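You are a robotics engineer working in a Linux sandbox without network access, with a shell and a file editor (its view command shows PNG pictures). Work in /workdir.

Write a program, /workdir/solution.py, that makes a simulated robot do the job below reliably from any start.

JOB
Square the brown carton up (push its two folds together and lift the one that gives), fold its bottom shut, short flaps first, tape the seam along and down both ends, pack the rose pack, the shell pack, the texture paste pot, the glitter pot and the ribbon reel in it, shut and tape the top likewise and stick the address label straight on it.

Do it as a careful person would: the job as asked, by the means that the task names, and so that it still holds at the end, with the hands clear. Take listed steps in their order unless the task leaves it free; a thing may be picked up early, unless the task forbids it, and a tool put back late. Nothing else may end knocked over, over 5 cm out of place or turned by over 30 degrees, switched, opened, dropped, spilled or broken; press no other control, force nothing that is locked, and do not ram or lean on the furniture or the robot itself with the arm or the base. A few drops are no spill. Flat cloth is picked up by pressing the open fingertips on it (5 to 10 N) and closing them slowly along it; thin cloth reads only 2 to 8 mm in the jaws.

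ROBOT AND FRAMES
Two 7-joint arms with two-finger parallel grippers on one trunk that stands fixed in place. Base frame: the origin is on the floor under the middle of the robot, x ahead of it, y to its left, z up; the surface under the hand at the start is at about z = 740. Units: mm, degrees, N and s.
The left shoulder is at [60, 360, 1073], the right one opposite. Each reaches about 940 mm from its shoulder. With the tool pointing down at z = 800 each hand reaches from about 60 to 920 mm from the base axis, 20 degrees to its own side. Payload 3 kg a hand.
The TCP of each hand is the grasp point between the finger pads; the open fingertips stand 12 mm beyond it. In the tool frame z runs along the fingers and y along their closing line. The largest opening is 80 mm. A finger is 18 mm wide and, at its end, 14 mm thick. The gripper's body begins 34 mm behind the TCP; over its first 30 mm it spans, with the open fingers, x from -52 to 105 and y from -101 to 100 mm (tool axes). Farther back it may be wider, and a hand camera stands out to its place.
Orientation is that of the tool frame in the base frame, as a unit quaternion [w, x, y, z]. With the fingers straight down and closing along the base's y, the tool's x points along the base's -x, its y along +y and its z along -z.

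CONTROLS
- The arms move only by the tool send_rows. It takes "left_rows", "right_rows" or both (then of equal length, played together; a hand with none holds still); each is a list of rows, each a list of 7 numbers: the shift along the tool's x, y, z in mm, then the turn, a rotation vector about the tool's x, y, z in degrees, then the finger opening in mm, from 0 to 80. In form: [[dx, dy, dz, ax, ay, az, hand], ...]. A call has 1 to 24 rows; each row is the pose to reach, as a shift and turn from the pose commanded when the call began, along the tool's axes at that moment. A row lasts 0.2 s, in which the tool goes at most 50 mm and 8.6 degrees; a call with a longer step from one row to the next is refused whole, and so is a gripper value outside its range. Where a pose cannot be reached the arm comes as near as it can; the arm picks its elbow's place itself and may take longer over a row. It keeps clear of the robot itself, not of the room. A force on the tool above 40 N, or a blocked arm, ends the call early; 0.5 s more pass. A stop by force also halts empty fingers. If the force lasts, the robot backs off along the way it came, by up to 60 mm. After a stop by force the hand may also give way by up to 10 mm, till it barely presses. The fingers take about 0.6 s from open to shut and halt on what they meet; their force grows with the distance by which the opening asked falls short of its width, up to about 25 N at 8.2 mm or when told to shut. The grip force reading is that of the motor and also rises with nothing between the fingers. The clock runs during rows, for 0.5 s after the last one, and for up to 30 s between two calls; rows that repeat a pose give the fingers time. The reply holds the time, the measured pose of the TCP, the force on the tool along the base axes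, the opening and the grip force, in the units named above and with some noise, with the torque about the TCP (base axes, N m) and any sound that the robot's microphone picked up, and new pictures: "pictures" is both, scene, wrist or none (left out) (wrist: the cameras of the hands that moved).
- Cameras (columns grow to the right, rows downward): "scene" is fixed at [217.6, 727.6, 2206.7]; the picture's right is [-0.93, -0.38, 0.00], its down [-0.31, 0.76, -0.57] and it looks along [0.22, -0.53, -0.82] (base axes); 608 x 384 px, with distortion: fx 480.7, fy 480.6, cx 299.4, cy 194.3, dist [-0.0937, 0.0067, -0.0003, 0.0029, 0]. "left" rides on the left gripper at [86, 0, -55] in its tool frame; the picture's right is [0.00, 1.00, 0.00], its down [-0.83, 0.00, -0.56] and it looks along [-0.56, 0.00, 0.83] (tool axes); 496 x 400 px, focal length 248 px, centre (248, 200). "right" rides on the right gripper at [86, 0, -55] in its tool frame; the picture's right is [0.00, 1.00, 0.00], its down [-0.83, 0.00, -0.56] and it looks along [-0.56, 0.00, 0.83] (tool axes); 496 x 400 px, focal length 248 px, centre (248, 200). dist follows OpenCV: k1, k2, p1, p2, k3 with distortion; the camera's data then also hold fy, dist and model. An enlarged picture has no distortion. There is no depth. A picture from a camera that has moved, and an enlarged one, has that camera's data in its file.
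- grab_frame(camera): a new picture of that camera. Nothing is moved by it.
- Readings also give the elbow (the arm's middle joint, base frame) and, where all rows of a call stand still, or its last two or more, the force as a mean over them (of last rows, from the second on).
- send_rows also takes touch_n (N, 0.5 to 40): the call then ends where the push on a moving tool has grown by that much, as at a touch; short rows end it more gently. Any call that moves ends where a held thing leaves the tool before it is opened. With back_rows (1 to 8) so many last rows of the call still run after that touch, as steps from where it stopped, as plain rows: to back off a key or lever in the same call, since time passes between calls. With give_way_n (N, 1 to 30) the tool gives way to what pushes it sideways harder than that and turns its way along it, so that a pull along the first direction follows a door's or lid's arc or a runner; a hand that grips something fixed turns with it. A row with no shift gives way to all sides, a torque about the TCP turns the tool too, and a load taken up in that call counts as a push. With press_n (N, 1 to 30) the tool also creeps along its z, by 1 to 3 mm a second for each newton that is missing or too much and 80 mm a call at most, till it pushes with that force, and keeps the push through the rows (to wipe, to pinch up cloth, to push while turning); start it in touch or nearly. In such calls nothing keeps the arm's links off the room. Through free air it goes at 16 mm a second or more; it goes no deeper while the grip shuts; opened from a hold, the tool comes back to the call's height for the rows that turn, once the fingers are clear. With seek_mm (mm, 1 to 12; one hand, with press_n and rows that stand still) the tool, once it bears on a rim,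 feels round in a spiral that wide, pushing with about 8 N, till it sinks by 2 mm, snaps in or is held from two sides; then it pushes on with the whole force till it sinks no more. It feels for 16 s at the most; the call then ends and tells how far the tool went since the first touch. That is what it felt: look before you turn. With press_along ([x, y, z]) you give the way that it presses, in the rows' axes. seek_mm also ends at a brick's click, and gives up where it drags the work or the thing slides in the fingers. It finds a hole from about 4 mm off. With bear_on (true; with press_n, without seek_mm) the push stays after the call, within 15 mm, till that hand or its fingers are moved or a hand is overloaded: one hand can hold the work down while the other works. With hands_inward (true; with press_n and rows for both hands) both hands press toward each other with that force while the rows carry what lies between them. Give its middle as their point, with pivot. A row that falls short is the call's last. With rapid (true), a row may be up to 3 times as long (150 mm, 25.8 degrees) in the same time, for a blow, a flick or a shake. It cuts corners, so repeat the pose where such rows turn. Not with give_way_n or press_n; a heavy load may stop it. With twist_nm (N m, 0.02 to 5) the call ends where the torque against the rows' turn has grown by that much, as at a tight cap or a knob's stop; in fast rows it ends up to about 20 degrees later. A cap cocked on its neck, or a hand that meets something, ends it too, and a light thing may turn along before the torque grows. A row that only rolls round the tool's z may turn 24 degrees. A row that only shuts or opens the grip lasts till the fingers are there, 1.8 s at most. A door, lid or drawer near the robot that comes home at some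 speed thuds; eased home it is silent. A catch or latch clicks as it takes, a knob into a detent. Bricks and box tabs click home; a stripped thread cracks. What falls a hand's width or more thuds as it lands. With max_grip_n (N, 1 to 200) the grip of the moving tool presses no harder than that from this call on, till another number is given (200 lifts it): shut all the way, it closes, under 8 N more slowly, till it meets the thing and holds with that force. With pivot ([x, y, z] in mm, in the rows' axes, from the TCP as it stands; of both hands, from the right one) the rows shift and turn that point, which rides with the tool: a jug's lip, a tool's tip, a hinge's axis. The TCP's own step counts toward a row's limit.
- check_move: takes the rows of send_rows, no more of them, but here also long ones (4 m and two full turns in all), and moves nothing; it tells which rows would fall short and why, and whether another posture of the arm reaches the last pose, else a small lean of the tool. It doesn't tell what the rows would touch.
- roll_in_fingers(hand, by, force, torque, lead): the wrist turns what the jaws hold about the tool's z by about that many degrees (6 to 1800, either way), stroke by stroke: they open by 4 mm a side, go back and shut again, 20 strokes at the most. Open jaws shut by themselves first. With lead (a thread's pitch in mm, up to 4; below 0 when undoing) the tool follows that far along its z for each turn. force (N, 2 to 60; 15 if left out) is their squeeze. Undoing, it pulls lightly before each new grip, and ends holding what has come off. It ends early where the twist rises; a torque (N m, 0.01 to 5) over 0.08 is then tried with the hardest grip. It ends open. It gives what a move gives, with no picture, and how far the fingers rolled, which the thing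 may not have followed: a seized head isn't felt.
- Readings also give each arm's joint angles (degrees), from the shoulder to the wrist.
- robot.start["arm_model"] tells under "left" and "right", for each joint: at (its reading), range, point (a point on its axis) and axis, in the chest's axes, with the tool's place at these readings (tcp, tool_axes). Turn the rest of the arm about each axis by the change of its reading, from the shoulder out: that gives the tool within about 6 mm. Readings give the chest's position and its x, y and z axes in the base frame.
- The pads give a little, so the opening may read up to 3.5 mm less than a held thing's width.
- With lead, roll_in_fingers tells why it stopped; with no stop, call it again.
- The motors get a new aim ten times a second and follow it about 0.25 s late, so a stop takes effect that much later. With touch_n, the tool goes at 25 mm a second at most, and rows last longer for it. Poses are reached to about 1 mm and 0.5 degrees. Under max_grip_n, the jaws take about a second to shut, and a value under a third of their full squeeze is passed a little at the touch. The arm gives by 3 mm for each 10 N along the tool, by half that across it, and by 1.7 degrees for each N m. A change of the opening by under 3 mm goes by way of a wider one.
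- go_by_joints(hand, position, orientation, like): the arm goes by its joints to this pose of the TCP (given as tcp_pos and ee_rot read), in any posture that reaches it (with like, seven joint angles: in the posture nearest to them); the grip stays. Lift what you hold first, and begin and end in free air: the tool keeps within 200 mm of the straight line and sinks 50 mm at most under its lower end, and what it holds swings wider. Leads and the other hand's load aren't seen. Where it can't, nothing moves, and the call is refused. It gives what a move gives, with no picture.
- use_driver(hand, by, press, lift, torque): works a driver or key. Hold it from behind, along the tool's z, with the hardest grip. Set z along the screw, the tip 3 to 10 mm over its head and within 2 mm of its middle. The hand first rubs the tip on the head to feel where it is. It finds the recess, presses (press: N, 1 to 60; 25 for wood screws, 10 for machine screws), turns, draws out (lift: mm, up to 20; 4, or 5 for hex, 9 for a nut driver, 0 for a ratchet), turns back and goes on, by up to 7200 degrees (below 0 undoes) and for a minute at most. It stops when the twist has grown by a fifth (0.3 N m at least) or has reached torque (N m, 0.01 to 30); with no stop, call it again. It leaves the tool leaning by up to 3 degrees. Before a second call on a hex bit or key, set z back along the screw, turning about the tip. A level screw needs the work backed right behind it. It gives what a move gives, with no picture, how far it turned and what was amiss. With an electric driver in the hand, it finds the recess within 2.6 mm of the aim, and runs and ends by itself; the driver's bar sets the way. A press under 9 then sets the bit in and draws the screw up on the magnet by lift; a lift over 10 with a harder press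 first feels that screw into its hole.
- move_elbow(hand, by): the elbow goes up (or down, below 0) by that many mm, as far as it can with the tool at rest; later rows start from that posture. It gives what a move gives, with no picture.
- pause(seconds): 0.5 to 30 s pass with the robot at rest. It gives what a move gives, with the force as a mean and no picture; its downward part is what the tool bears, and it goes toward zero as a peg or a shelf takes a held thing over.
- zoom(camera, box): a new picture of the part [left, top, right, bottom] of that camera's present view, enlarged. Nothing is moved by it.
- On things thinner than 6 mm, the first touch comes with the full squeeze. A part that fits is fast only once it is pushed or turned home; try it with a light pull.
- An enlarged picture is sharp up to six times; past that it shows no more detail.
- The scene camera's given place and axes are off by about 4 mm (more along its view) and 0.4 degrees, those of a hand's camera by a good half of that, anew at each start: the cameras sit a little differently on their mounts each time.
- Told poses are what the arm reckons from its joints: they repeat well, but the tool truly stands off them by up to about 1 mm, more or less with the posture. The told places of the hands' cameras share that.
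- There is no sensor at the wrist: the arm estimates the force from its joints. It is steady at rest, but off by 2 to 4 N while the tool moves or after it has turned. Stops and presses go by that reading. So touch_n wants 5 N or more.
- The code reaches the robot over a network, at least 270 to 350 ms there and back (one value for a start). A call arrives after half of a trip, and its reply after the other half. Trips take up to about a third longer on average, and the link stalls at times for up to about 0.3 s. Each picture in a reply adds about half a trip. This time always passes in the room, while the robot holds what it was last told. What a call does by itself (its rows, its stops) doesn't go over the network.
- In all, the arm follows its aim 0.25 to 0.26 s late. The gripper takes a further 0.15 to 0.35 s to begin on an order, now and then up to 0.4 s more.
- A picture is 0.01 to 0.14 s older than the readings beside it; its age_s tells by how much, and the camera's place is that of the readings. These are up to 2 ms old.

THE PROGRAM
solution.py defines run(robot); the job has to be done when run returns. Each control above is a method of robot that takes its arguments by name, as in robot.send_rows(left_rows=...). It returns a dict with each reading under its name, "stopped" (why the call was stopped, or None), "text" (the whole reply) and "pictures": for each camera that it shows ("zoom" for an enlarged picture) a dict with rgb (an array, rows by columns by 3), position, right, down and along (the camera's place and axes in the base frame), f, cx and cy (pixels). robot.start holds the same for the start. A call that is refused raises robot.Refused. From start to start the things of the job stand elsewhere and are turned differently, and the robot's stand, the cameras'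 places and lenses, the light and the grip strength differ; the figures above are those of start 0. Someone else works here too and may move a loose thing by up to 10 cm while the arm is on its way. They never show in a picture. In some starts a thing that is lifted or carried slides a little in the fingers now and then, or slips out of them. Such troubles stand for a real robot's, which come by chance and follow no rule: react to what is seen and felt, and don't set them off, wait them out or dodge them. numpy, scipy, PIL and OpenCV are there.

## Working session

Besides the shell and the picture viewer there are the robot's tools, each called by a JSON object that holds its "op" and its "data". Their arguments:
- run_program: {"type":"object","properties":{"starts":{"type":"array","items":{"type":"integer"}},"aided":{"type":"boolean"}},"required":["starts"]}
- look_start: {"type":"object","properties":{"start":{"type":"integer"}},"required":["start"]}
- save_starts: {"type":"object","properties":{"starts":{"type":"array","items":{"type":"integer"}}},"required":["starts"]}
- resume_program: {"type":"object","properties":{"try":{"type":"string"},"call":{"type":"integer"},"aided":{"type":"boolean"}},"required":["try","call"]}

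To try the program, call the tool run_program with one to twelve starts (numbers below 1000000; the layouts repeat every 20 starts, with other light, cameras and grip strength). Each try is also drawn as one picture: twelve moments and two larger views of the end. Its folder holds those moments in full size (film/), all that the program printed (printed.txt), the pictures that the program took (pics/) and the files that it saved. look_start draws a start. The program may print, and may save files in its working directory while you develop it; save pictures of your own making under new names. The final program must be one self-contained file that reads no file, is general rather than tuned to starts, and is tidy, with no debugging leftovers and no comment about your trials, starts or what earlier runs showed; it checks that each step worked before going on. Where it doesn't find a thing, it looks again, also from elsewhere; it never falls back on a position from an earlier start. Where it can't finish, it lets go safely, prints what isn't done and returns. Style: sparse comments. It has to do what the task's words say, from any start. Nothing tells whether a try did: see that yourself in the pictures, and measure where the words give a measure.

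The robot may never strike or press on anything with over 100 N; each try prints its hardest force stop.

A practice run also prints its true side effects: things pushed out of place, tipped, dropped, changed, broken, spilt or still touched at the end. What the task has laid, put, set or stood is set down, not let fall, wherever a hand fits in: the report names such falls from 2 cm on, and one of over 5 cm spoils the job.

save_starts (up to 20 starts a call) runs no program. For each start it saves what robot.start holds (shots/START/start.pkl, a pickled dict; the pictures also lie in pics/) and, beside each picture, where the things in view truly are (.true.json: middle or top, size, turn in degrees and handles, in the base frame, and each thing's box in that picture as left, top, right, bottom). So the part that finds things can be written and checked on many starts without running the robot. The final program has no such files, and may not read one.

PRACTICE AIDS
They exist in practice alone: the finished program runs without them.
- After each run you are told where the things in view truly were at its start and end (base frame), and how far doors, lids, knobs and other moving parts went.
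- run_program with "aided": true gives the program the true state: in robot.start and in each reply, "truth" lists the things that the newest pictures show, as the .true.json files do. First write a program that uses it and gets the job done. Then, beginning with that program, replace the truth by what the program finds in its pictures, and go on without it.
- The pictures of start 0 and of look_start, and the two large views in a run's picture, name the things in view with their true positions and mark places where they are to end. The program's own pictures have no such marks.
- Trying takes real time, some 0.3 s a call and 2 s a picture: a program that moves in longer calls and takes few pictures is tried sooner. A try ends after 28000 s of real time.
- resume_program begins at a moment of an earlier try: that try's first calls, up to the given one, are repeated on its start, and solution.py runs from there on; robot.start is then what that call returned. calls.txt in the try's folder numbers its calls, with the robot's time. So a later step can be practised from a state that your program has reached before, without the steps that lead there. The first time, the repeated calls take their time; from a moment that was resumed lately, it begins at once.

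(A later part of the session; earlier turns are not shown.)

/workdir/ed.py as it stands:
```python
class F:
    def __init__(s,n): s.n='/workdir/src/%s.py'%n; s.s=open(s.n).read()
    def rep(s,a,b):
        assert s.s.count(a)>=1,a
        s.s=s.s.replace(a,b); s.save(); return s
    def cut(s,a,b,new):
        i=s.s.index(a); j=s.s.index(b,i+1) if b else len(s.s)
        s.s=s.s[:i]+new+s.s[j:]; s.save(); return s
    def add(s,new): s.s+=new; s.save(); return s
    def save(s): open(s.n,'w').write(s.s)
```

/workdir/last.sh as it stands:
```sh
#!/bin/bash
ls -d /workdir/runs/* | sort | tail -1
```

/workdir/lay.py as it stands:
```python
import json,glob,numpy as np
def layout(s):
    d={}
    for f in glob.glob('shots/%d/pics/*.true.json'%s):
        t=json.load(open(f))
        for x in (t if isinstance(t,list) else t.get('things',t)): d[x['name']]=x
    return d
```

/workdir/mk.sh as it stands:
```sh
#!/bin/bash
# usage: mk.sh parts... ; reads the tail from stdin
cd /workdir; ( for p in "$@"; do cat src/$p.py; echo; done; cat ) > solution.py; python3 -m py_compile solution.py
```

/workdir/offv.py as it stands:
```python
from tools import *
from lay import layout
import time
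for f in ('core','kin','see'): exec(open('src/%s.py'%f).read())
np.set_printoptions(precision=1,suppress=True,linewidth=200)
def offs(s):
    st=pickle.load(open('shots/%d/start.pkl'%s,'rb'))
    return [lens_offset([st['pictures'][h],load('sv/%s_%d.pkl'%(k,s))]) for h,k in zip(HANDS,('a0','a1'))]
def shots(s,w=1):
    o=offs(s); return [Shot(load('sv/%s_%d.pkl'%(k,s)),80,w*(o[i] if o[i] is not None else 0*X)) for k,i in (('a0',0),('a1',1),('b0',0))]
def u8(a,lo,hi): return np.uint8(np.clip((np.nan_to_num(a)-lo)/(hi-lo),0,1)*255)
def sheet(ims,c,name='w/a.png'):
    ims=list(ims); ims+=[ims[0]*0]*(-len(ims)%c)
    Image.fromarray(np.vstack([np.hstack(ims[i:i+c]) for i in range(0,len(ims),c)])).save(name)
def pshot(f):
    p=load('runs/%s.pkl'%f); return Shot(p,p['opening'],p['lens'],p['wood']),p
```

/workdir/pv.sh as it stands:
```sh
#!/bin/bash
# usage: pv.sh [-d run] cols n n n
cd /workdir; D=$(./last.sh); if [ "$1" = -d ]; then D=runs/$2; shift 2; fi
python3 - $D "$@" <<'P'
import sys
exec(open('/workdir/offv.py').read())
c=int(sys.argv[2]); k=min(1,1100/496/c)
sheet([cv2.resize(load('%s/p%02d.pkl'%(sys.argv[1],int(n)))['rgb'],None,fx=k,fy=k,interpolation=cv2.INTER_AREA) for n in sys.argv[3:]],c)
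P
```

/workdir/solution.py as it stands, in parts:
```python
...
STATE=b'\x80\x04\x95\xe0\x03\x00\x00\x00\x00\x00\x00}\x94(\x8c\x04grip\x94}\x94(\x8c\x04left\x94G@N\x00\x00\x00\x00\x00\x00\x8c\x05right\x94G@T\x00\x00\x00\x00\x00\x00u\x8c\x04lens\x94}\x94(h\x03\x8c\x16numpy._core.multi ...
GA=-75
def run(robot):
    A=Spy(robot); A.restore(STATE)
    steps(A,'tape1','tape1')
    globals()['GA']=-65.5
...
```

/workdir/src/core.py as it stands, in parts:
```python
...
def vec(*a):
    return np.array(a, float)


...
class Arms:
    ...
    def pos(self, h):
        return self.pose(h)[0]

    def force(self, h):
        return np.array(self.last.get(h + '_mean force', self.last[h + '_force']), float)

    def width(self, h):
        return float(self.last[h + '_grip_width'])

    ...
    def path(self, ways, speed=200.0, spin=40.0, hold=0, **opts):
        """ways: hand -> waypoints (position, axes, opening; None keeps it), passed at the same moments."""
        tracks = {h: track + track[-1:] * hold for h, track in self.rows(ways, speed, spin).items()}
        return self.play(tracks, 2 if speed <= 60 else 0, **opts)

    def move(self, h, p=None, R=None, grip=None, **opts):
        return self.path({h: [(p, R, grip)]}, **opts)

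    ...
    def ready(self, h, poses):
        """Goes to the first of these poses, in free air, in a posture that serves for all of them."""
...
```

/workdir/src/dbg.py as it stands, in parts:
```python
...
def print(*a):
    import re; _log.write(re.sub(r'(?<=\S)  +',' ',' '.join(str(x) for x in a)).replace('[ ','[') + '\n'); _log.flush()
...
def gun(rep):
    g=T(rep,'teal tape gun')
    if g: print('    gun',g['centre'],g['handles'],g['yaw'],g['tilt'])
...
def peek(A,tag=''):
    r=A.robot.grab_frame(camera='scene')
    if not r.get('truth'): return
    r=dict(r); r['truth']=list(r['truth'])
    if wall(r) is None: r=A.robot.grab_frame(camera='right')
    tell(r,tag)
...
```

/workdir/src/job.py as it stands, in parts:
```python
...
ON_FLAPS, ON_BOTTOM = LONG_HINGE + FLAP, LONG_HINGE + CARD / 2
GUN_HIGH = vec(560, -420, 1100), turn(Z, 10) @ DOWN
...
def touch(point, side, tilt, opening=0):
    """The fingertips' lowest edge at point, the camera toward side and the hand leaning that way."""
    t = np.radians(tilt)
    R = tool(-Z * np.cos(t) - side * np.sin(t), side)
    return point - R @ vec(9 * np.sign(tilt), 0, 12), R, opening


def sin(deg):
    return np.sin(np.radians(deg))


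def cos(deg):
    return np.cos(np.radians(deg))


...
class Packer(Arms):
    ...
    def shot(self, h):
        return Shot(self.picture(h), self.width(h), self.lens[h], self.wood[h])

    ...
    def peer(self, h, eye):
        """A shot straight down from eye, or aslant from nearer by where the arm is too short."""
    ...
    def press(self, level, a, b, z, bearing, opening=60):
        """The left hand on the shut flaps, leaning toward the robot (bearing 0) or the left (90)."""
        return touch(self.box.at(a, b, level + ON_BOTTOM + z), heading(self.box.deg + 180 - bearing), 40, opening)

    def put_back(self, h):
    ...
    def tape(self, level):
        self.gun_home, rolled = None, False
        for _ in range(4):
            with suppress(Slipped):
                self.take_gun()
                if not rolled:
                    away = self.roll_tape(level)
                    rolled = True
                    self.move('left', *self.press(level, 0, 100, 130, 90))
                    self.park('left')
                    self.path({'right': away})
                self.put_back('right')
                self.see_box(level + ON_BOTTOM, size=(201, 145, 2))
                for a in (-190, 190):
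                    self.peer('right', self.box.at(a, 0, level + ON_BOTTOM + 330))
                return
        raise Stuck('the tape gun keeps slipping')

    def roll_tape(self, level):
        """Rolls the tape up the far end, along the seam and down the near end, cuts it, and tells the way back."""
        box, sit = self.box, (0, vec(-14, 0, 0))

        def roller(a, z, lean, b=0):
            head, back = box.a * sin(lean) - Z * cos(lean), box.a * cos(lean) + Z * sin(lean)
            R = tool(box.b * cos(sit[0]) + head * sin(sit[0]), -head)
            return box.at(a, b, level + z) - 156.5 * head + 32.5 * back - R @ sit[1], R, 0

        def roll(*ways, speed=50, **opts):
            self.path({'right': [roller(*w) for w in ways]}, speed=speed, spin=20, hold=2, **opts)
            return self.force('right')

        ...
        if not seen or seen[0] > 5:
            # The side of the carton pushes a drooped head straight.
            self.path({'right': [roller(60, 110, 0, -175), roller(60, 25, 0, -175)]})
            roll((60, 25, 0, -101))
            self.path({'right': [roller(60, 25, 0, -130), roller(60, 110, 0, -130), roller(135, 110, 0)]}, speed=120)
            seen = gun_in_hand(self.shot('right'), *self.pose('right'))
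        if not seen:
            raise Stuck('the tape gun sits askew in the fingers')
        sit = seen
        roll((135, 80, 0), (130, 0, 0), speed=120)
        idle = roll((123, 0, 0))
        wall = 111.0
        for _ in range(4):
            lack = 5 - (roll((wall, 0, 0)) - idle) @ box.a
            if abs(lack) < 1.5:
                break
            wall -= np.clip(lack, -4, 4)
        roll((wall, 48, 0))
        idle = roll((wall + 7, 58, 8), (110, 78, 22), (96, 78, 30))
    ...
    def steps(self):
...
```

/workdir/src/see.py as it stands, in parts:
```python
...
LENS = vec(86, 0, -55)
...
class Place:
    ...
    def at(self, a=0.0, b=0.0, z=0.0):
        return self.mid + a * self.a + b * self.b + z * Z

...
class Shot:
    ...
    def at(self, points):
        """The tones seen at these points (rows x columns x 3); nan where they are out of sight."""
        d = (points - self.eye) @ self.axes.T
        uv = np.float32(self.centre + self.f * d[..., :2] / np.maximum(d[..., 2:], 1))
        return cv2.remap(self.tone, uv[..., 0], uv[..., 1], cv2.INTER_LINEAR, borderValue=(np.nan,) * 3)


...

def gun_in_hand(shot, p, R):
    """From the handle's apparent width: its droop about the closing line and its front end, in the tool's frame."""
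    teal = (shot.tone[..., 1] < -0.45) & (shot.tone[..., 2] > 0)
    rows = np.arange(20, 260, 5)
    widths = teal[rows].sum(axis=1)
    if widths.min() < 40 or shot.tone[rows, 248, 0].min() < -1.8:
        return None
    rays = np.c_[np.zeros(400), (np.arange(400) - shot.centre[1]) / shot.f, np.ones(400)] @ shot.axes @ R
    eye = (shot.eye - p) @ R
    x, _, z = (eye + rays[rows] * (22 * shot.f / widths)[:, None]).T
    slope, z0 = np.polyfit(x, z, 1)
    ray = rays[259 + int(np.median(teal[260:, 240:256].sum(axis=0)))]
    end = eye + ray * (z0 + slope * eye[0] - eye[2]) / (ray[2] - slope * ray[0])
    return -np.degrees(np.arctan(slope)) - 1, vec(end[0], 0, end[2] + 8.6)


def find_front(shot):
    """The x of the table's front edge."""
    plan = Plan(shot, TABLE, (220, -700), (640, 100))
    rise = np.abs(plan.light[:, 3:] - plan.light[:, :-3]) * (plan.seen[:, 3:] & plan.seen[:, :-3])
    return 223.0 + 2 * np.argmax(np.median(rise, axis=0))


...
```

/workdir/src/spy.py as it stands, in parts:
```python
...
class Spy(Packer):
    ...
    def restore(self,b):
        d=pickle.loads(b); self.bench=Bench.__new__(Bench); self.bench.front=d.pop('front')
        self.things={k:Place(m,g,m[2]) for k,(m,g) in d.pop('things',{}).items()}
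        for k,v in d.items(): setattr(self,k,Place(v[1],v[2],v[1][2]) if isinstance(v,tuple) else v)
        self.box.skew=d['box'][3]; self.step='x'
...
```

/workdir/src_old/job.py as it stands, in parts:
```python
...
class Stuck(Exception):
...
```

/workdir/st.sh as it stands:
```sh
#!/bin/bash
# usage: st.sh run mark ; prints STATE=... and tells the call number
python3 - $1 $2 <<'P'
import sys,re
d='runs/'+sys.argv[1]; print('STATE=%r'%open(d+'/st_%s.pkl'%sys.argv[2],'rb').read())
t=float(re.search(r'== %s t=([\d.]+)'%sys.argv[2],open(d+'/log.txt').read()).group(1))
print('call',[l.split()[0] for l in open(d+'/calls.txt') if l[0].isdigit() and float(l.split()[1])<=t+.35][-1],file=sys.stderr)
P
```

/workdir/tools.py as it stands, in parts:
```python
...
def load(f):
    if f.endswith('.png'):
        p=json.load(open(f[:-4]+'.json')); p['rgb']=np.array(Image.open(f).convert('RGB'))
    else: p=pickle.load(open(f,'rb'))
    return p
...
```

View /workdir/w/a.png

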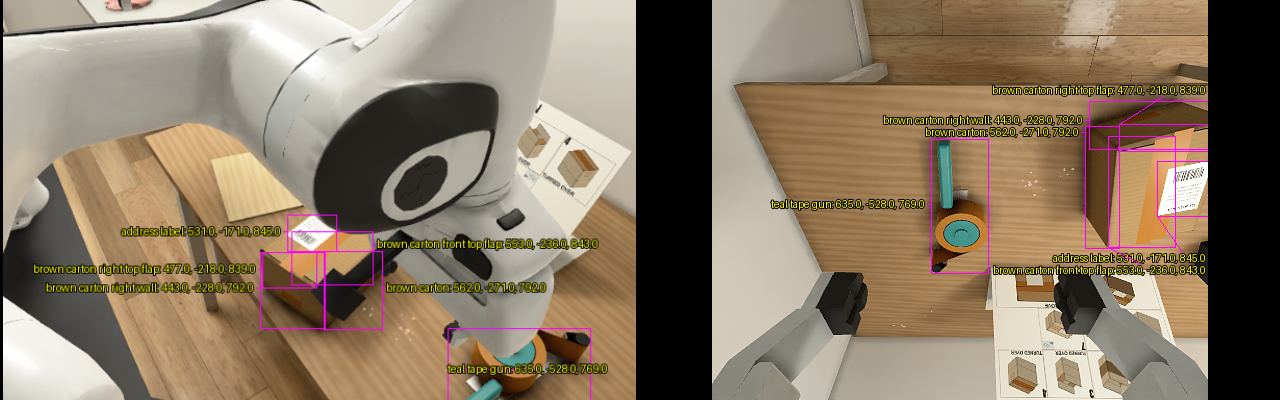

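```bash
cd /workdir; L=runs/056_start2/log.txt; grep -n "snap" $L | cut -c1-140; grep "^  p" $L | sed 's/see_box\/see_box/sb/' | tr '\n' ';' | sed 's/  */ /g'; echo; ./pv.sh 3 4 5 6 $(grep "^  p.* tape$" $L | tail -2 | sed 's/  p\([0-9]*\).*/\1/') $(grep "^  p.*label/see" $L | tail -1 | sed 's/  p\([0-9]*\).*/\1/')
```

```text
45:  . 41 t320 tape/roll_tape/roll:875 | r [351 -229 1168] F[0 0 -4] w24.4 heard: snap
348:  . 294 t891 tape/roll_tape/roll:875 | r [310 -260 907] F[-3 0 -3] w23.0 heard: snap, rip
353:  . 299 t901 tape/roll_tape/roll:875 | r [343 -252 1094] F[1 2 -4] w23.5 heard: snap
 p1 right tape/take_gun; p2 right tape/roll_tape; p3 right tape/roll_tape; p4 right tape/sb; p5 right tape; p6 right tape; p7 right turn_over/sb; p8 right turn_over/sb; p9 right turn_over/sb; p10 right spread/see_spread/sb; p11 left pack/take/hunt; p12 left pack/take/hunt; p13 right pack/take; p14 right pack/stow; p15 right pack/stow; p16 right pack/see_spread/sb; p17 left pack/take/hunt; p18 left pack/take; p19 left pack/stow; p20 left pack/stow; p21 left pack/see_spread/sb; p22 left pack/take/hunt; p23 left pack/take; p24 left pack/stow; p25 left pack/stow; p26 left pack/see_spread/sb; p27 left pack/take/hunt; p28 left pack/take; p29 left pack/take/hunt; p30 left pack/take/hunt; p31 left pack/take/hunt; p32 left pack/take; p33 left pack/stow; p34 left pack/stow; p35 left pack/see_spread/sb; p36 left pack/take/hunt; p37 left pack/take; p38 left pack/stow; p39 left pack/stow; p40 left pack/see_spread/sb; p41 right raise_flaps/see_spread/sb; p42 right raise_flaps/sb; p43 right fold/sb; p44 right fold/sb; p45 right fold/sb; p46 right tape/take_gun; p47 right tape/roll_tape; p48 right tape/sb; p49 right tape; p50 right tape; p51 left label/hunt; p52 left label; p53 right label; p54 right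 label/sb;
```

View /workdir/w/a.png

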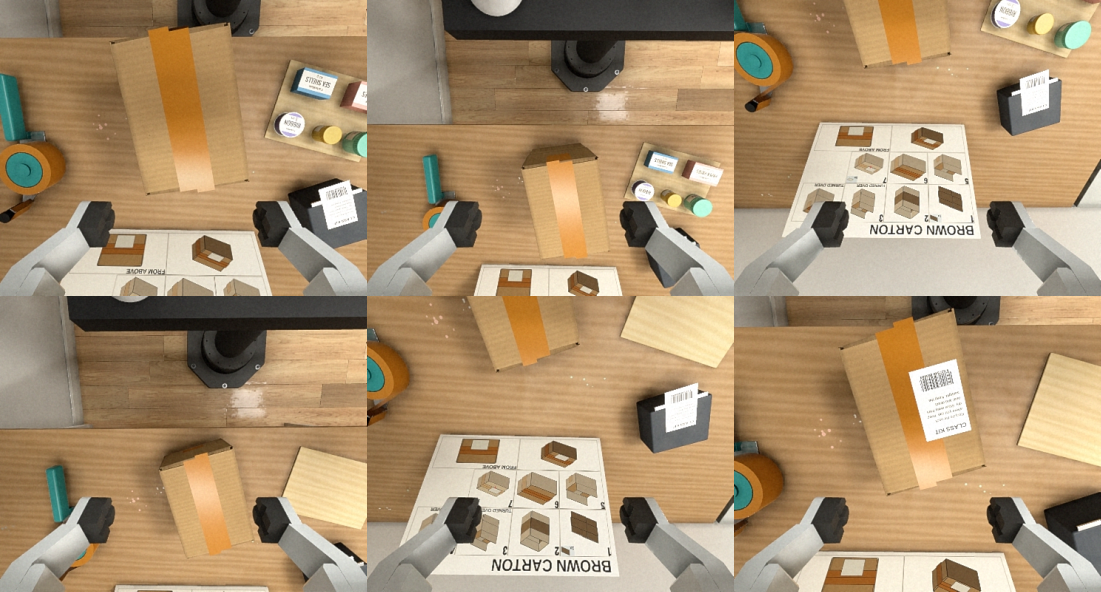

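```bash
cd /workdir; python3 - <<'E'
exec(open('/workdir/offv.py').read())
def crop(n,u,v,r): return cv2.resize(np.asarray(load('runs/056_start2/p%02d.pkl'%n)['rgb'])[v-r:v+r,u-r:u+r],(360,360),interpolation=cv2.INTER_CUBIC)
sheet([crop(5,260,220,60),crop(8,248,150,130),crop(49,262,215,60)],3)
E
sed -n 322,354p runs/056_start2/log.txt | sed 's/tape\/roll_tape//;s/  \. [0-9]* t[0-9]* //'
```

```text
tape/take_gun:843 | r [599 -547 1068] F[0 -1 -4] w22.0
:878 | r [708 -180 1072] F[-1 -4 -5] w22.0
  p47 right 
    moved teal tape gun [630. -528. 769.] -> [724. -176. 1039.] 109.0 91 [885.0, 1193.0]
    in hand (np.float64(2.3431700564403646), array([-20.6, 0. , 0.2])) (array([-32.8, 16.7, -0.4]), 91) grip 20.1
/roll:875 | r [697 -162 969] F[-1 -4 -6] w22.0
/roll:875 | r [691 -163 969] F[-1 -4 -5] w22.0
/roll:875 | r [680 -167 970] F[2 -3 -5] w22.3
/roll:875 | r [678 -167 970] F[3 -3 -4] w22.4
/roll:875 | r [678 -167 1017] F[1 -3 -4] w22.5
/roll:875 | r [575 -193 1040] F[-1 -4 -6] w22.0
:899 | r [574 -193 1025] F[0 0 0] w22.0 heard: rip
/roll:875 | r [576 -193 1024] F[1 1 4] w22.0
/roll:875 | r [536 -203 1024] F[1 1 3] w22.0 heard: rip
:904 | l [526 -146 886] F[0 2 -1] w60.1
:905 | l [526 -146 859] F[2 4 8] w60.1
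/roll:875 | r [472 -219 1018] F[0 0 1] w22.0 heard: rip
/roll:875 | r [410 -235 1012] F[0 1 2] w22.0 heard: rip
/roll:875 | r [346 -251 1003] F[0 2 -1] w22.0 heard: rip
/roll:875 | r [313 -259 978] F[1 0 -4] w22.0
/roll:875 | r [294 -264 958] F[2 1 -5] w22.0
/roll:875 | r [303 -262 958] F[-1 1 -5] w22.0
/roll:875 | r [305 -261 948] F[-1 0 -4] w22.1
/roll:875 | r [306 -261 938] F[-2 0 -5] w22.3
/roll:875 | r [308 -261 928] F[-2 0 -5] w22.5
/roll:875 | r [308 -261 918] F[-2 0 -4] w22.5
/roll:875 | r [310 -260 907] F[-3 0 -3] w23.0 heard: snap, rip
/roll:875 | r [332 -255 929] F[1 1 -4] w23.0
/roll:875 | r [344 -252 938] F[-3 0 -3] w23.0
/roll:875 | r [353 -249 945] F[-6 -1 1] w23.0
/roll:875 | r [364 -246 951] F[-8 -2 2] w23.7
/roll:875 | r [343 -252 1094] F[1 2 -4] w23.5 heard: snap
tape:855 | l [515 -104 995] F[1 4 0] w60.1
```

View /workdir/w/a.png

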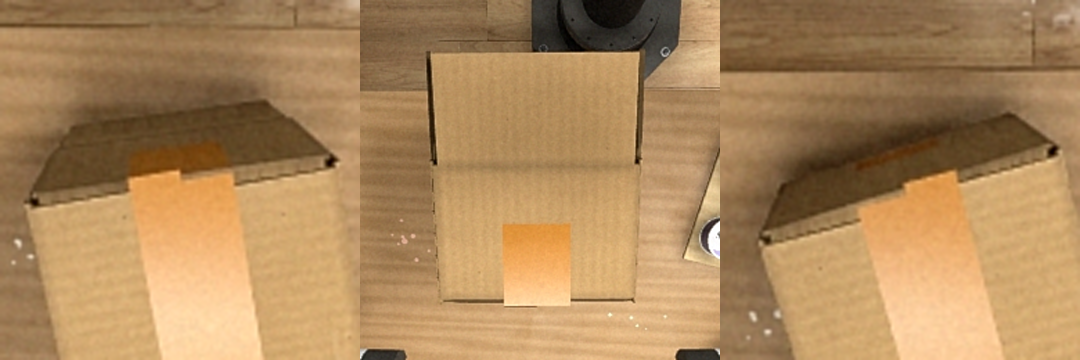

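```bash
cd /workdir; python3 - > w/exp.py <<'E'
s=open('src/job.py').read()
i=s.index("    def roll_tape"); j=s.index("        idle = roll((123, 0, 0))")
print("class X2(Spy):\n"+s[i:j]+'''        def rep(t):
            self.last,h=self.robot.pause(seconds=0.6),[l for l in self.last['text'].split('\\n') if l.startswith('heard')]
            print('R',t,'F %.1f %.1f'%(self.force('right')@box.a,self.force('right')[2]),'L %.1f'%(self.force('left')@box.a),'w',self.width('right'),'lag %.1f'%((self.pos('right')-self.aim['right'][0])@box.a),*h)
        for wall in (123,117,114,111,108,105,102,99,96,93,90):
            roll((wall,-5,-8)); rep(wall)
        peek(self)
        for z in (10,25,40,48):
            roll((98,z,-8)); rep(z)
        roll((115, 58, 0), (110, 78, 22), (96, 78, 30)); rep('corner')
        self.move('right', *roller(96, 50, 30), touch_n=7, speed=15)
        top = self.pos('right')[2] - roller(96, 0, 30)[0][2] - 2.5; rep(top)
        for a, lean in ((96, 30), (55, 30), (5, 35), (-45, 40), (-98, 45)):
            roll((a, top-1, lean)); rep(a)
            if a == 55:
                self.path({'left': [self.press(level, *w) for w in ((-72, 0, 20, 40), (-50, 55, 20, 65), (0, 58, 20, 90))]}, speed=100)
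                self.move('left', *self.press(level, 0, 58, -10, 90), speed=40, hold=1)
        roll((-105, top + 4, 48), (-113, top, 55), (-119, top - 5, 60), (-123, top - 20, 64)); rep('corner')
        for wall in (117,114,111,108,105,102,99,96,93):
            roll((-wall,top-20,64)); rep(wall)
        peek(self)
        for z in (30,15,0,-8):
            roll((-99,z,64)); rep(z)
        for lean in (56,52,48,44,40,36,32,28):
            roll((-108,-8,lean)); s='snap' in self.last['text']; rep(lean)
            if s: break
        roll((-145, -3, 42)); rep('off'); roll((-145, 130, 30), speed=100); rep('up')
        return [roller(125, 255 - level, 30, -100), GUN_HIGH]
''')
E
python3 - <<'E'
from ed import F
s=F('see')
s.cut("def gun_in_hand(","def find_front",'''def gun_in_hand(shot, p, R):
    """The gun's droop about the closing line and its place along the fingers, from the handle's apparent width."""
    rows = np.arange(20, 260, 5)
    tone = shot.tone[rows]
    widths = ((tone[..., 1] < -0.45) & (tone[..., 2] > 0)).sum(axis=1)
    if widths.min() < 40 or tone[:, int(shot.centre[0]), 0].min() < -1.8:
        return None
    rays = shot.axes[2] + np.outer((rows - shot.centre[1]) / shot.f, shot.axes[1])
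    x, _, z = ((shot.eye + rays * (22 * shot.f / widths)[:, None] - p) @ R).T
    slope, height = np.polyfit(x, z, 1)
    return -np.degrees(np.arctan(slope)) - 1, height + 9


''')
j=F('job')
j.rep("box, sit = self.box, (0, vec(-14, 0, 0))","box, droop, out = self.box, 0, 0")
j.rep("cos(sit[0]) + head * sin(sit[0])","cos(droop) + head * sin(droop)")
j.rep("- 156.5 * head + 32.5 * back - R @ sit[1]","- 170.5 * head + 32.5 * back - out * box.b")
j.rep("sit = seen","droop, out = seen")
j.rep("""                for a in (-190, 190):
                    self.peer('right', self.box.at(a, 0, level + ON_BOTTOM + 330))
""","""                for end in (-1, 1):
                    R = touch(Z, end * self.box.a, -10)[1]
                    self.ready('right', [(self.box.at(end * 250, 0, level + 0.4 * (ON_FLAPS - level) + 250) - R @ LENS, R)])
                    self.shot('right')
""")
E
(./st.sh 053_start2 fold1; sed -e 's/box, sit = self.box, (0, vec(-14, 0, 0))/box, droop, out = self.box, 0, 0/;s/sit\[0\]/droop/g;s/- 156.5 \* head + 32.5 \* back - R @ sit\[1\]/- 170.5 * head + 32.5 * back - out * box.b/;s/sit = seen/droop, out = seen/' w/exp.py; cat <<'E'
def run(robot):
    A=X2(robot); A.restore(STATE)
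    steps(A,'tape1','tape1')
E
) | ./mk.sh core kin see job dbg spy
```

```text
call 103
```

{"op": "resume_program", "data": {"try": "053_start2", "call": 103, "aided": true}}

```text
start 2: the program ran to its end; ended at 439 s after 122 calls; force stops 0; side effects: none; picture: runs/057_start2/film.png
truly, at the start (base frame, mm): brown carton middle [667.0, -186.0, 742.0], turned -88.0 degrees; rose pack middle [526.0, 189.0, 761.0], turned -105.0 degrees; brown carton inside top [622.0, -188.0, 813.0], turned -88.0 degrees; shell pack middle [496.0, 73.0, 759.0], turned -105.0 degrees; texture paste pot middle [618.0, 186.0, 766.0], turned -105.0 degrees; glitter pot middle [598.0, 109.0, 765.0], turned -105.0 degrees; ribbon reel middle [578.0, 31.0, 759.0], turned -105.0 degrees; address label middle [735.0, 115.0, 815.0], turned -71.0 degrees; order board middle [555.0, 120.0, 743.0], turned -105.0 degrees; brown carton back bottom flap middle [586.0, -330.0, 751.0], turned to 0.0 degrees (shut 90.0, open 0.0); brown carton right bottom flap middle [591.0, -360.0, 744.0], turned to -0.0 degrees (shut 90.0, open 0.0); brown carton front bottom flap middle [581.0, -190.0, 742.0], turned to 0.0 degrees (shut 90.0, open 0.0); label feeder middle [771.0, 128.0, 777.0], turned -71.0 degrees; brown carton left bottom flap middle [583.0, -160.0, 748.0], turned to 0.0 degrees (shut 90.0, open 0.0); brown carton back wall middle [672.0, -326.0, 751.0], turned to 178.0 degrees (shut 90.0, open 0.0); brown carton right wall middle [674.0, -356.0, 744.0], turned to 2.0 degrees (shut 90.0, open 0.0)
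truly, at the end (base frame, mm): brown carton middle [569.0, -263.0, 861.0], turned 11.0 degrees; rose pack middle [526.0, 189.0, 761.0], turned -105.0 degrees; brown carton inside top [556.0, -192.0, 906.0], turned 11.0 degrees; shell pack middle [496.0, 73.0, 759.0], turned -105.0 degrees; texture paste pot middle [618.0, 186.0, 766.0], turned -105.0 degrees; glitter pot middle [598.0, 109.0, 765.0], turned -105.0 degrees; ribbon reel middle [578.0, 31.0, 759.0], turned -105.0 degrees; address label middle [735.0, 115.0, 815.0], turned -71.0 degrees; brown carton right bottom flap middle [623.0, -179.0, 908.0], turned to 89.7 degrees (shut 90.0, open 0.0); brown carton right wall middle [658.0, -173.0, 861.0], turned to 88.2 degrees (shut 90.0, open 0.0); brown carton back bottom flap middle [553.0, -156.0, 912.0], turned to 90.0 degrees (shut 90.0, open 0.0); brown carton front bottom flap middle [563.0, -228.0, 912.0], turned to 89.7 degrees (shut 90.0, open 0.0); brown carton back wall middle [546.0, -121.0, 861.0], turned to 91.8 degrees (shut 90.0, open 0.0); brown carton right top flap middle [658.0, -173.0, 779.0], turned to -0.0 degrees (shut 90.0, open 0.0); brown carton left bottom flap middle [493.0, -205.0, 908.0], turned to 89.7 degrees (shut 90.0, open 0.0); carton leaflet middle [933.0, -232.0, 873.0], turned -91.0 degrees
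truly, parts that move: brown carton back bottom flap turns from 90 (shut) to 0 (open) degrees: 0 at the start, 0 to 90.3 on the way, 90 at the end; brown carton right bottom flap turns from 90 (shut) to 0 (open) degrees: -0 at the start, -0 to 90 on the way, 89.7 at the end; brown carton front bottom flap turns from 90 (shut) to 0 (open) degrees: 0 at the start, 0 to 89.9 on the way, 89.7 at the end; brown carton left bottom flap turns from 90 (shut) to 0 (open) degrees: 0 at the start, 0 to 90 on the way, 89.7 at the end; brown carton back wall turns from 90 (shut) to 0 (open) degrees: 178 at the start, 91.8 to 178 on the way, 91.8 at the end; brown carton right wall turns from 90 (shut) to 0 (open) degrees: 2 at the start, 2 to 88.2 on the way, 88.2 at the end; brown carton left wall turns from 90 (shut) to 0 (open) degrees: 87.9 at the start, 87.7 to 88.2 on the way, 88.2 at the end; brown carton left top flap turns from 90 (shut) to 0 (open) degrees: 0 at the start, 0 to 0 on the way, 0 at the end
```

```bash
cd /workdir; grep -v "^  \. \|moved" runs/057_start2/log.txt | cut -c1-120;  ./pv.sh 2 4 5
```

```text
  p1 right tape/take_gun
  p2 right tape/roll_tape
    in hand (np.float64(1.567298386240747), np.float64(0.6293508850215357)) (array([-32.4, 17.1, 1.7]), 90) grip 20.0
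R 123 F -0.5 -3.5 L -0.6 w 22.0 lag 0.2
R 117 F 1.3 -4.0 L -1.0 w 22.0 lag 0.8
R 114 F 3.0 -4.1 L -1.5 w 22.0 lag 1.2
R 111 F 3.6 -3.7 L -1.4 w 22.3 lag 1.4
R 108 F 3.5 -4.3 L -1.8 w 22.5 lag 1.1
R 105 F 3.4 -3.4 L -1.8 w 22.8 lag 0.6
R 102 F 2.4 -3.7 L -2.2 w 23.1 lag 1.0
R 99 F 1.9 -4.0 L -2.2 w 23.4 lag 1.2
R 96 F 2.2 -3.6 L -1.8 w 23.7 lag 1.5
R 93 F 2.3 -3.8 L -1.5 w 24.1 lag 1.0
R 90 F 2.3 -4.0 L -1.7 w 24.4 lag 0.9
      true [555. -195. 861.] az 10 up 1.00 th 88 B 
R 10 F -0.2 -5.5 L -2.1 w 23.9 lag 0.3
R 25 F 0.8 -3.5 L -2.1 w 23.9 lag 0.8
R 40 F -0.5 -3.5 L -2.1 w 23.9 lag 0.9
R 48 F -0.8 -3.8 L -2.1 w 23.8 lag 1.2
R corner F -2.3 -4.7 L -2.3 w 22.0 lag 0.6
R 67.5926686547532 F 2.2 -1.8 L -2.1 w 22.0 lag 1.1 heard: rip
R 96 F 2.7 4.0 L -1.8 w 22.0 lag 0.3
R 55 F 1.3 3.9 L -3.5 w 22.5 lag 0.7 heard: rip
R 5 F 0.0 2.6 L -0.7 w 22.4 lag -0.3 heard: rip, rip
R -45 F 1.3 -0.1 L -1.1 w 22.0 lag -0.6 heard: rip
R -98 F 1.6 0.3 L -1.4 w 22.0 lag 0.0 heard: rip, rip
R corner F 0.8 -4.4 L -0.6 w 22.0 lag -1.1
R 117 F -1.8 -4.4 L -0.6 w 22.1 lag -1.6
R 114 F -2.1 -4.7 L -0.5 w 22.5 lag -1.9
R 111 F -2.5 -4.9 L -0.4 w 23.0 lag -1.8
R 108 F -3.3 -3.7 L -0.4 w 23.5 lag -1.6
R 105 F -2.4 -3.6 L -0.6 w 23.9 lag -2.2 heard: rip
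R 102 F -2.3 -3.5 L -0.6 w 24.5 lag -1.7
R 99 F -2.6 -3.6 L 0.0 w 24.9 lag -2.3
R 96 F -3.3 -3.4 L -0.2 w 25.3 lag -1.8
R 93 F -3.5 -3.2 L -0.3 w 25.9 lag -2.3
      true [556. -196. 861.] az 10 up 1.00 th 88 B ft=2 
R 30 F 1.5 -4.5 L -0.5 w 25.9 lag -1.0
R 15 F 2.1 -4.5 L -0.7 w 25.9 lag -1.5
R 0 F 1.1 -3.9 L -1.2 w 25.9 lag -1.7
R -8 F 1.7 -4.2 L -1.3 w 25.9 lag -1.8
R 56 F 1.4 -5.3 L -0.4 w 25.9 lag -1.4
R 52 F 1.2 -5.3 L -1.0 w 25.9 lag -1.2
R 48 F 1.6 -5.1 L -1.0 w 25.9 lag -1.3
R 44 F 0.6 -3.2 L -0.7 w 25.8 lag -1.3
R 40 F -9.3 4.8 L 0.8 w 25.8 lag -3.6
R 36 F -15.0 8.4 L 4.2 w 25.8 lag -4.8
R 32 F -16.7 13.6 L 6.6 w 25.8 lag -5.9
R 28 F -18.9 20.0 L 7.1 w 26.3 lag -5.7
R off F 1.5 -4.5 L 5.2 w 24.5 lag -0.7
R up F 0.9 -4.5 L 5.7 w 23.9 lag 0.7 heard: snap
  p3 right tape/see_box/see_box
     w144 true [558. -192. 861.] az 11 up 1.00 th 88 B ERR [-1.6 0.7] 0.0 skew -2.0
  p4 right tape
  p5 right tape
== tape1 t=438.0
```

View /workdir/w/a.png

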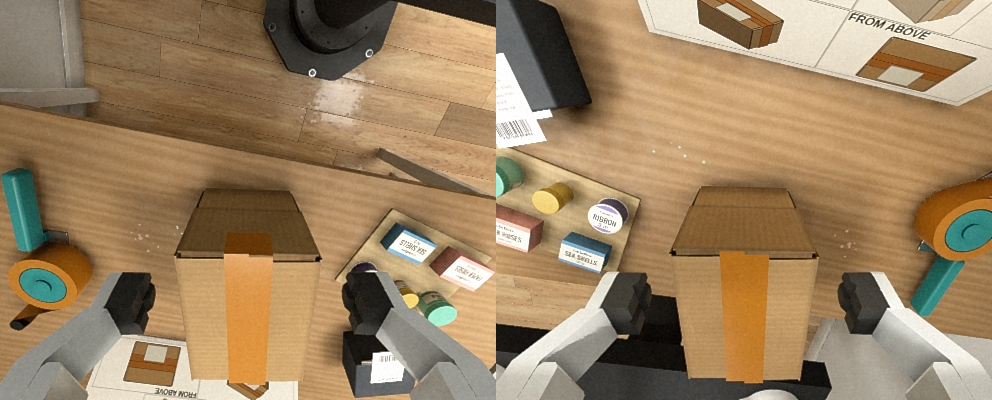

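```bash
cd /workdir; python3 - > w/exp.py <<'E'
s=open('src/job.py').read()
i=s.index("    def roll_tape"); j=s.index("        idle = roll((123, 0, 0))")
print("class X2(Spy):\n"+s[i:j]+'''        def rep(t):
            h=[l for l in self.last['text'].split('\\n') if l.startswith('heard')]
            print('R',t,'F %.1f %.1f'%(self.force('right')@box.a,self.force('right')[2]),'L %.1f'%(self.force('left')@box.a),'w',self.width('right'),*h)
            return bool(h)
        def away(lean=0):
            roll((135,0,lean),(135,130,0),(135,0,0),speed=150); rep('  away')
        for start,wall,speed in ((124,109,75),(128,106,110),(135,103,160),(145,100,230)):
            roll((start,0,0)); roll((wall,0,0),speed=speed); rep('tap %d'%speed); away()
        for lean in (-35,-45,-55):
            roll((135,10,lean),speed=100); rep('lean %d'%lean)
            for wall in (120,117,114,111,108,105):
                roll((wall,10,lean))
                if rep(wall): break
            away(lean)
        peek(self)
        self.path({'right': [roller(60, 130, 0, 130), roller(60, 25, 0, 130)]}) if 0 else 0
        self.path({'right': [roller(125, 255 - level, 30, -100), GUN_HIGH]})
        self.put_back('right')
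        p,R=self.gun_home; R=touch(Z,R[:,0],17)[1]; p=p-self.gun.a*6
        self.move('right',p+60*Z,R,50); self.move('right',p,speed=40); self.move('right',grip=0,hold=3); self.move('right',p+300*Z,speed=100)
        droop=18.5
        self.path({'right': [GUN_HIGH, roller(125, 255 - level, 30, -100), roller(135, 110, 0, -20),roller(135,80,0),roller(130,0,0)]})
        for k in range(2):
            for wall in (123,117,114,111,108,105,102,99):
                roll((wall,0,0))
                if rep('droop %d'%wall): break
            away()
        raise Stuck('x')
''')
E
(./st.sh 053_start2 fold1; cat w/exp.py; cat <<'E'
def run(robot):
    A=X2(robot); A.restore(STATE)
    steps(A,'tape1','tape1')
E
) | ./mk.sh core kin see job dbg spy; cat lay.py | head -30
```

```text
import json,glob,numpy as np
def layout(s):
    d={}
    for f in glob.glob('shots/%d/pics/*.true.json'%s):
        t=json.load(open(f))
        for x in (t if isinstance(t,list) else t.get('things',t)): d[x['name']]=x
    return dcall 103
```

{"op": "resume_program", "data": {"try": "053_start2", "call": 103, "aided": true}}

```text
start 2: the program ran to its end; ended at 294 s after 31 calls; force stops 0; side effects: ck carton back bottom is still touched; ck carton front bottom is still touched; ck gun is still touched; picture: runs/058_start2/film.png
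truly, at the start (base frame, mm): brown carton middle [667.0, -186.0, 742.0], turned -88.0 degrees; rose pack middle [526.0, 189.0, 761.0], turned -105.0 degrees; brown carton inside top [622.0, -188.0, 813.0], turned -88.0 degrees; shell pack middle [496.0, 73.0, 759.0], turned -105.0 degrees; texture paste pot middle [618.0, 186.0, 766.0], turned -105.0 degrees; glitter pot middle [598.0, 109.0, 765.0], turned -105.0 degrees; ribbon reel middle [578.0, 31.0, 759.0], turned -105.0 degrees; address label middle [735.0, 115.0, 815.0], turned -71.0 degrees; order board middle [555.0, 120.0, 743.0], turned -105.0 degrees; brown carton back bottom flap middle [586.0, -330.0, 751.0], turned to 0.0 degrees (shut 90.0, open 0.0); brown carton right bottom flap middle [591.0, -360.0, 744.0], turned to -0.0 degrees (shut 90.0, open 0.0); brown carton front bottom flap middle [581.0, -190.0, 742.0], turned to 0.0 degrees (shut 90.0, open 0.0); label feeder middle [771.0, 128.0, 777.0], turned -71.0 degrees; brown carton left bottom flap middle [583.0, -160.0, 748.0], turned to 0.0 degrees (shut 90.0, open 0.0); brown carton back wall middle [672.0, -326.0, 751.0], turned to 178.0 degrees (shut 90.0, open 0.0); brown carton right wall middle [674.0, -356.0, 744.0], turned to 2.0 degrees (shut 90.0, open 0.0)
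truly, at the end (base frame, mm): brown carton middle [565.0, -267.0, 861.0], turned 10.0 degrees; brown carton inside top [553.0, -196.0, 906.0], turned 10.0 degrees; shell pack middle [496.0, 73.0, 759.0], turned -105.0 degrees; address label middle [735.0, 115.0, 815.0], turned -71.0 degrees; brown carton left bottom flap middle [490.0, -208.0, 908.0], turned to 89.7 degrees (shut 90.0, open 0.0); teal tape gun middle [812.0, -153.0, 934.0], turned -168.0 degrees; brown carton left wall middle [455.0, -212.0, 861.0], turned to 87.7 degrees (shut 90.0, open 0.0); brown carton front bottom flap middle [559.0, -231.0, 912.0], turned to 89.9 degrees (shut 90.0, open 0.0); brown carton back bottom flap middle [552.0, -159.0, 912.0], turned to 90.0 degrees (shut 90.0, open 0.0); brown carton back wall middle [546.0, -124.0, 861.0], turned to 92.3 degrees (shut 90.0, open 0.0); brown carton left top flap middle [455.0, -212.0, 779.0], turned to 0.0 degrees (shut 90.0, open 0.0); brown carton front top flap middle [565.0, -265.0, 775.0], turned to 1.9 degrees (shut 90.0, open 0.0); brown carton right wall middle [656.0, -178.0, 861.0], turned to 87.7 degrees (shut 90.0, open 0.0); carton leaflet middle [933.0, -232.0, 873.0], turned -91.0 degrees; label feeder middle [771.0, 128.0, 777.0], turned -71.0 degrees; order board middle [555.0, 120.0, 743.0], turned -105.0 degrees
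truly, parts that move: brown carton back bottom flap turns from 90 (shut) to 0 (open) degrees: 0 at the start, 0 to 90 on the way, 90 at the end; brown carton right bottom flap turns from 90 (shut) to 0 (open) degrees: -0 at the start, -0 to 89.7 on the way, 89.7 at the end; brown carton front bottom flap turns from 90 (shut) to 0 (open) degrees: 0 at the start, 0 to 89.9 on the way, 89.9 at the end; brown carton left bottom flap turns from 90 (shut) to 0 (open) degrees: 0 at the start, 0 to 89.7 on the way, 89.7 at the end; brown carton back wall turns from 90 (shut) to 0 (open) degrees: 178 at the start, 92.1 to 178 on the way, 92.3 at the end; brown carton right wall turns from 90 (shut) to 0 (open) degrees: 2 at the start, 2 to 87.8 on the way, 87.7 at the end; brown carton left wall turns from 90 (shut) to 0 (open) degrees: 87.9 at the start, 87.7 to 87.9 on the way, 87.7 at the end; brown carton left top flap turns from 90 (shut) to 0 (open) degrees: 0 at the start, 0 to 0 on the way, 0 at the end
```

```bash
cd /workdir && grep -v "^  \. \|moved" runs/058_start2/log.txt | tail -30; tail -15 runs/058_start2/log.txt; wc -l src/*.py; ls w
```

```text
  p1 right tape/take_gun
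  p2 right tape/roll_tape
    in hand (np.float64(1.3084096341782896), np.float64(0.15518448384961303)) (array([-33. , 17.3, 1. ]), 90) grip 20.2
R tap 75 F 2.6 -3.8 L -2.2 w 22.3
R away F -0.7 -4.8 L -0.8 w 22.0
R tap 110 F 2.8 -3.8 L -1.6 w 22.5
R away F -1.0 -3.7 L -1.1 w 22.0
R tap 160 F 1.2 -3.6 L -1.8 w 22.8
R away F -1.5 -4.1 L -2.2 w 22.0
R tap 230 F 1.6 -4.4 L -3.2 w 23.1
R away F -1.8 -4.5 L -3.1 w 22.0
R lean -35 F -1.2 -2.0 L -2.5 w 22.0
R 120 F -0.8 -3.0 L -2.0 w 22.0
R 117 F 2.8 -3.1 L -2.3 w 22.0 heard: rip
R away F -0.7 -4.1 L -2.5 w 22.0 heard: snap
   note: right hand out of reach, approached as far as the arm can: row 12 (row 12: joint 7 at its end (1 is at the shoulder); short by 8.0 mm and 3.0 degrees)
FAILED tape1 Stuck('a pose is out of reach') tape:850/roll_tape:1353/roll:1329/path:132/play:106
      true [555. -195. 861.] az 10 up 1.00 th 88 B ft=2 
      true [555. -195. 861.] az 10 up 1.00 th 88 B ft=2 
      true [555. -195. 861.] az 10 up 1.00 th 88 kb=90 lb=90 fb=90 ft=2 
R away F -1.8 -4.5 L -3.1 w 22.0
  . 24 t282 tape/roll_tape/roll:1329 | r [812 -153 992] F[-1 -4 -2] w22.0
R lean -35 F -1.2 -2.0 L -2.5 w 22.0
  . 25 t283 tape/roll_tape/roll:1329 | r [797 -155 992] F[0 -3 -3] w22.0
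R 120 F -0.8 -3.0 L -2.0 w 22.0
  . 26 t285 tape/roll_tape/roll:1329 | r [795 -156 993] F[3 -3 -3] w22.0 heard: rip
R 117 F 2.8 -3.1 L -2.3 w 22.0 heard: rip
  . 27 t289 roll_tape/away/roll:1329 | r [721 -167 1032] F[0 -4 -4] w22.0 heard: snap
R away F -0.7 -4.1 L -2.5 w 22.0 heard: snap
  . 28 t292 tape/roll_tape/roll:1329 | r [823 -150 972] F[-2 -3 -4] w22.0
   note: right hand out of reach, approached as far as the arm can: row 12 (row 12: joint 7 at its end (1 is at the shoulder); short by 8.0 mm and 3.0 degrees)
FAILED tape1 Stuck('a pose is out of reach') tape:850/roll_tape:1353/roll:1329/path:132/play:106
      true [555. -195. 861.] az 10 up 1.00 th 88 B ft=2 
      true [555. -195. 861.] az 10 up 1.00 th 88 B ft=2 
      true [555. -195. 861.] az 10 up 1.00 th 88 kb=90 lb=90 fb=90 ft=2 
  152 src/core.py
  122 src/dbg.py
  616 src/job.py
   61 src/kin.py
   11 src/main.py
  293 src/see.py
   66 src/spy.py
 1321 total
a.png
b.png
benches.pkl
exp.py
full.py
m_left0.png
m_left1.png
m_right0.png
m_right1.png
m_scene0.png
m_scene1.png
stations.pkl
t.py
t020.py
t029.py
tail.py
tv.py
view.py
```

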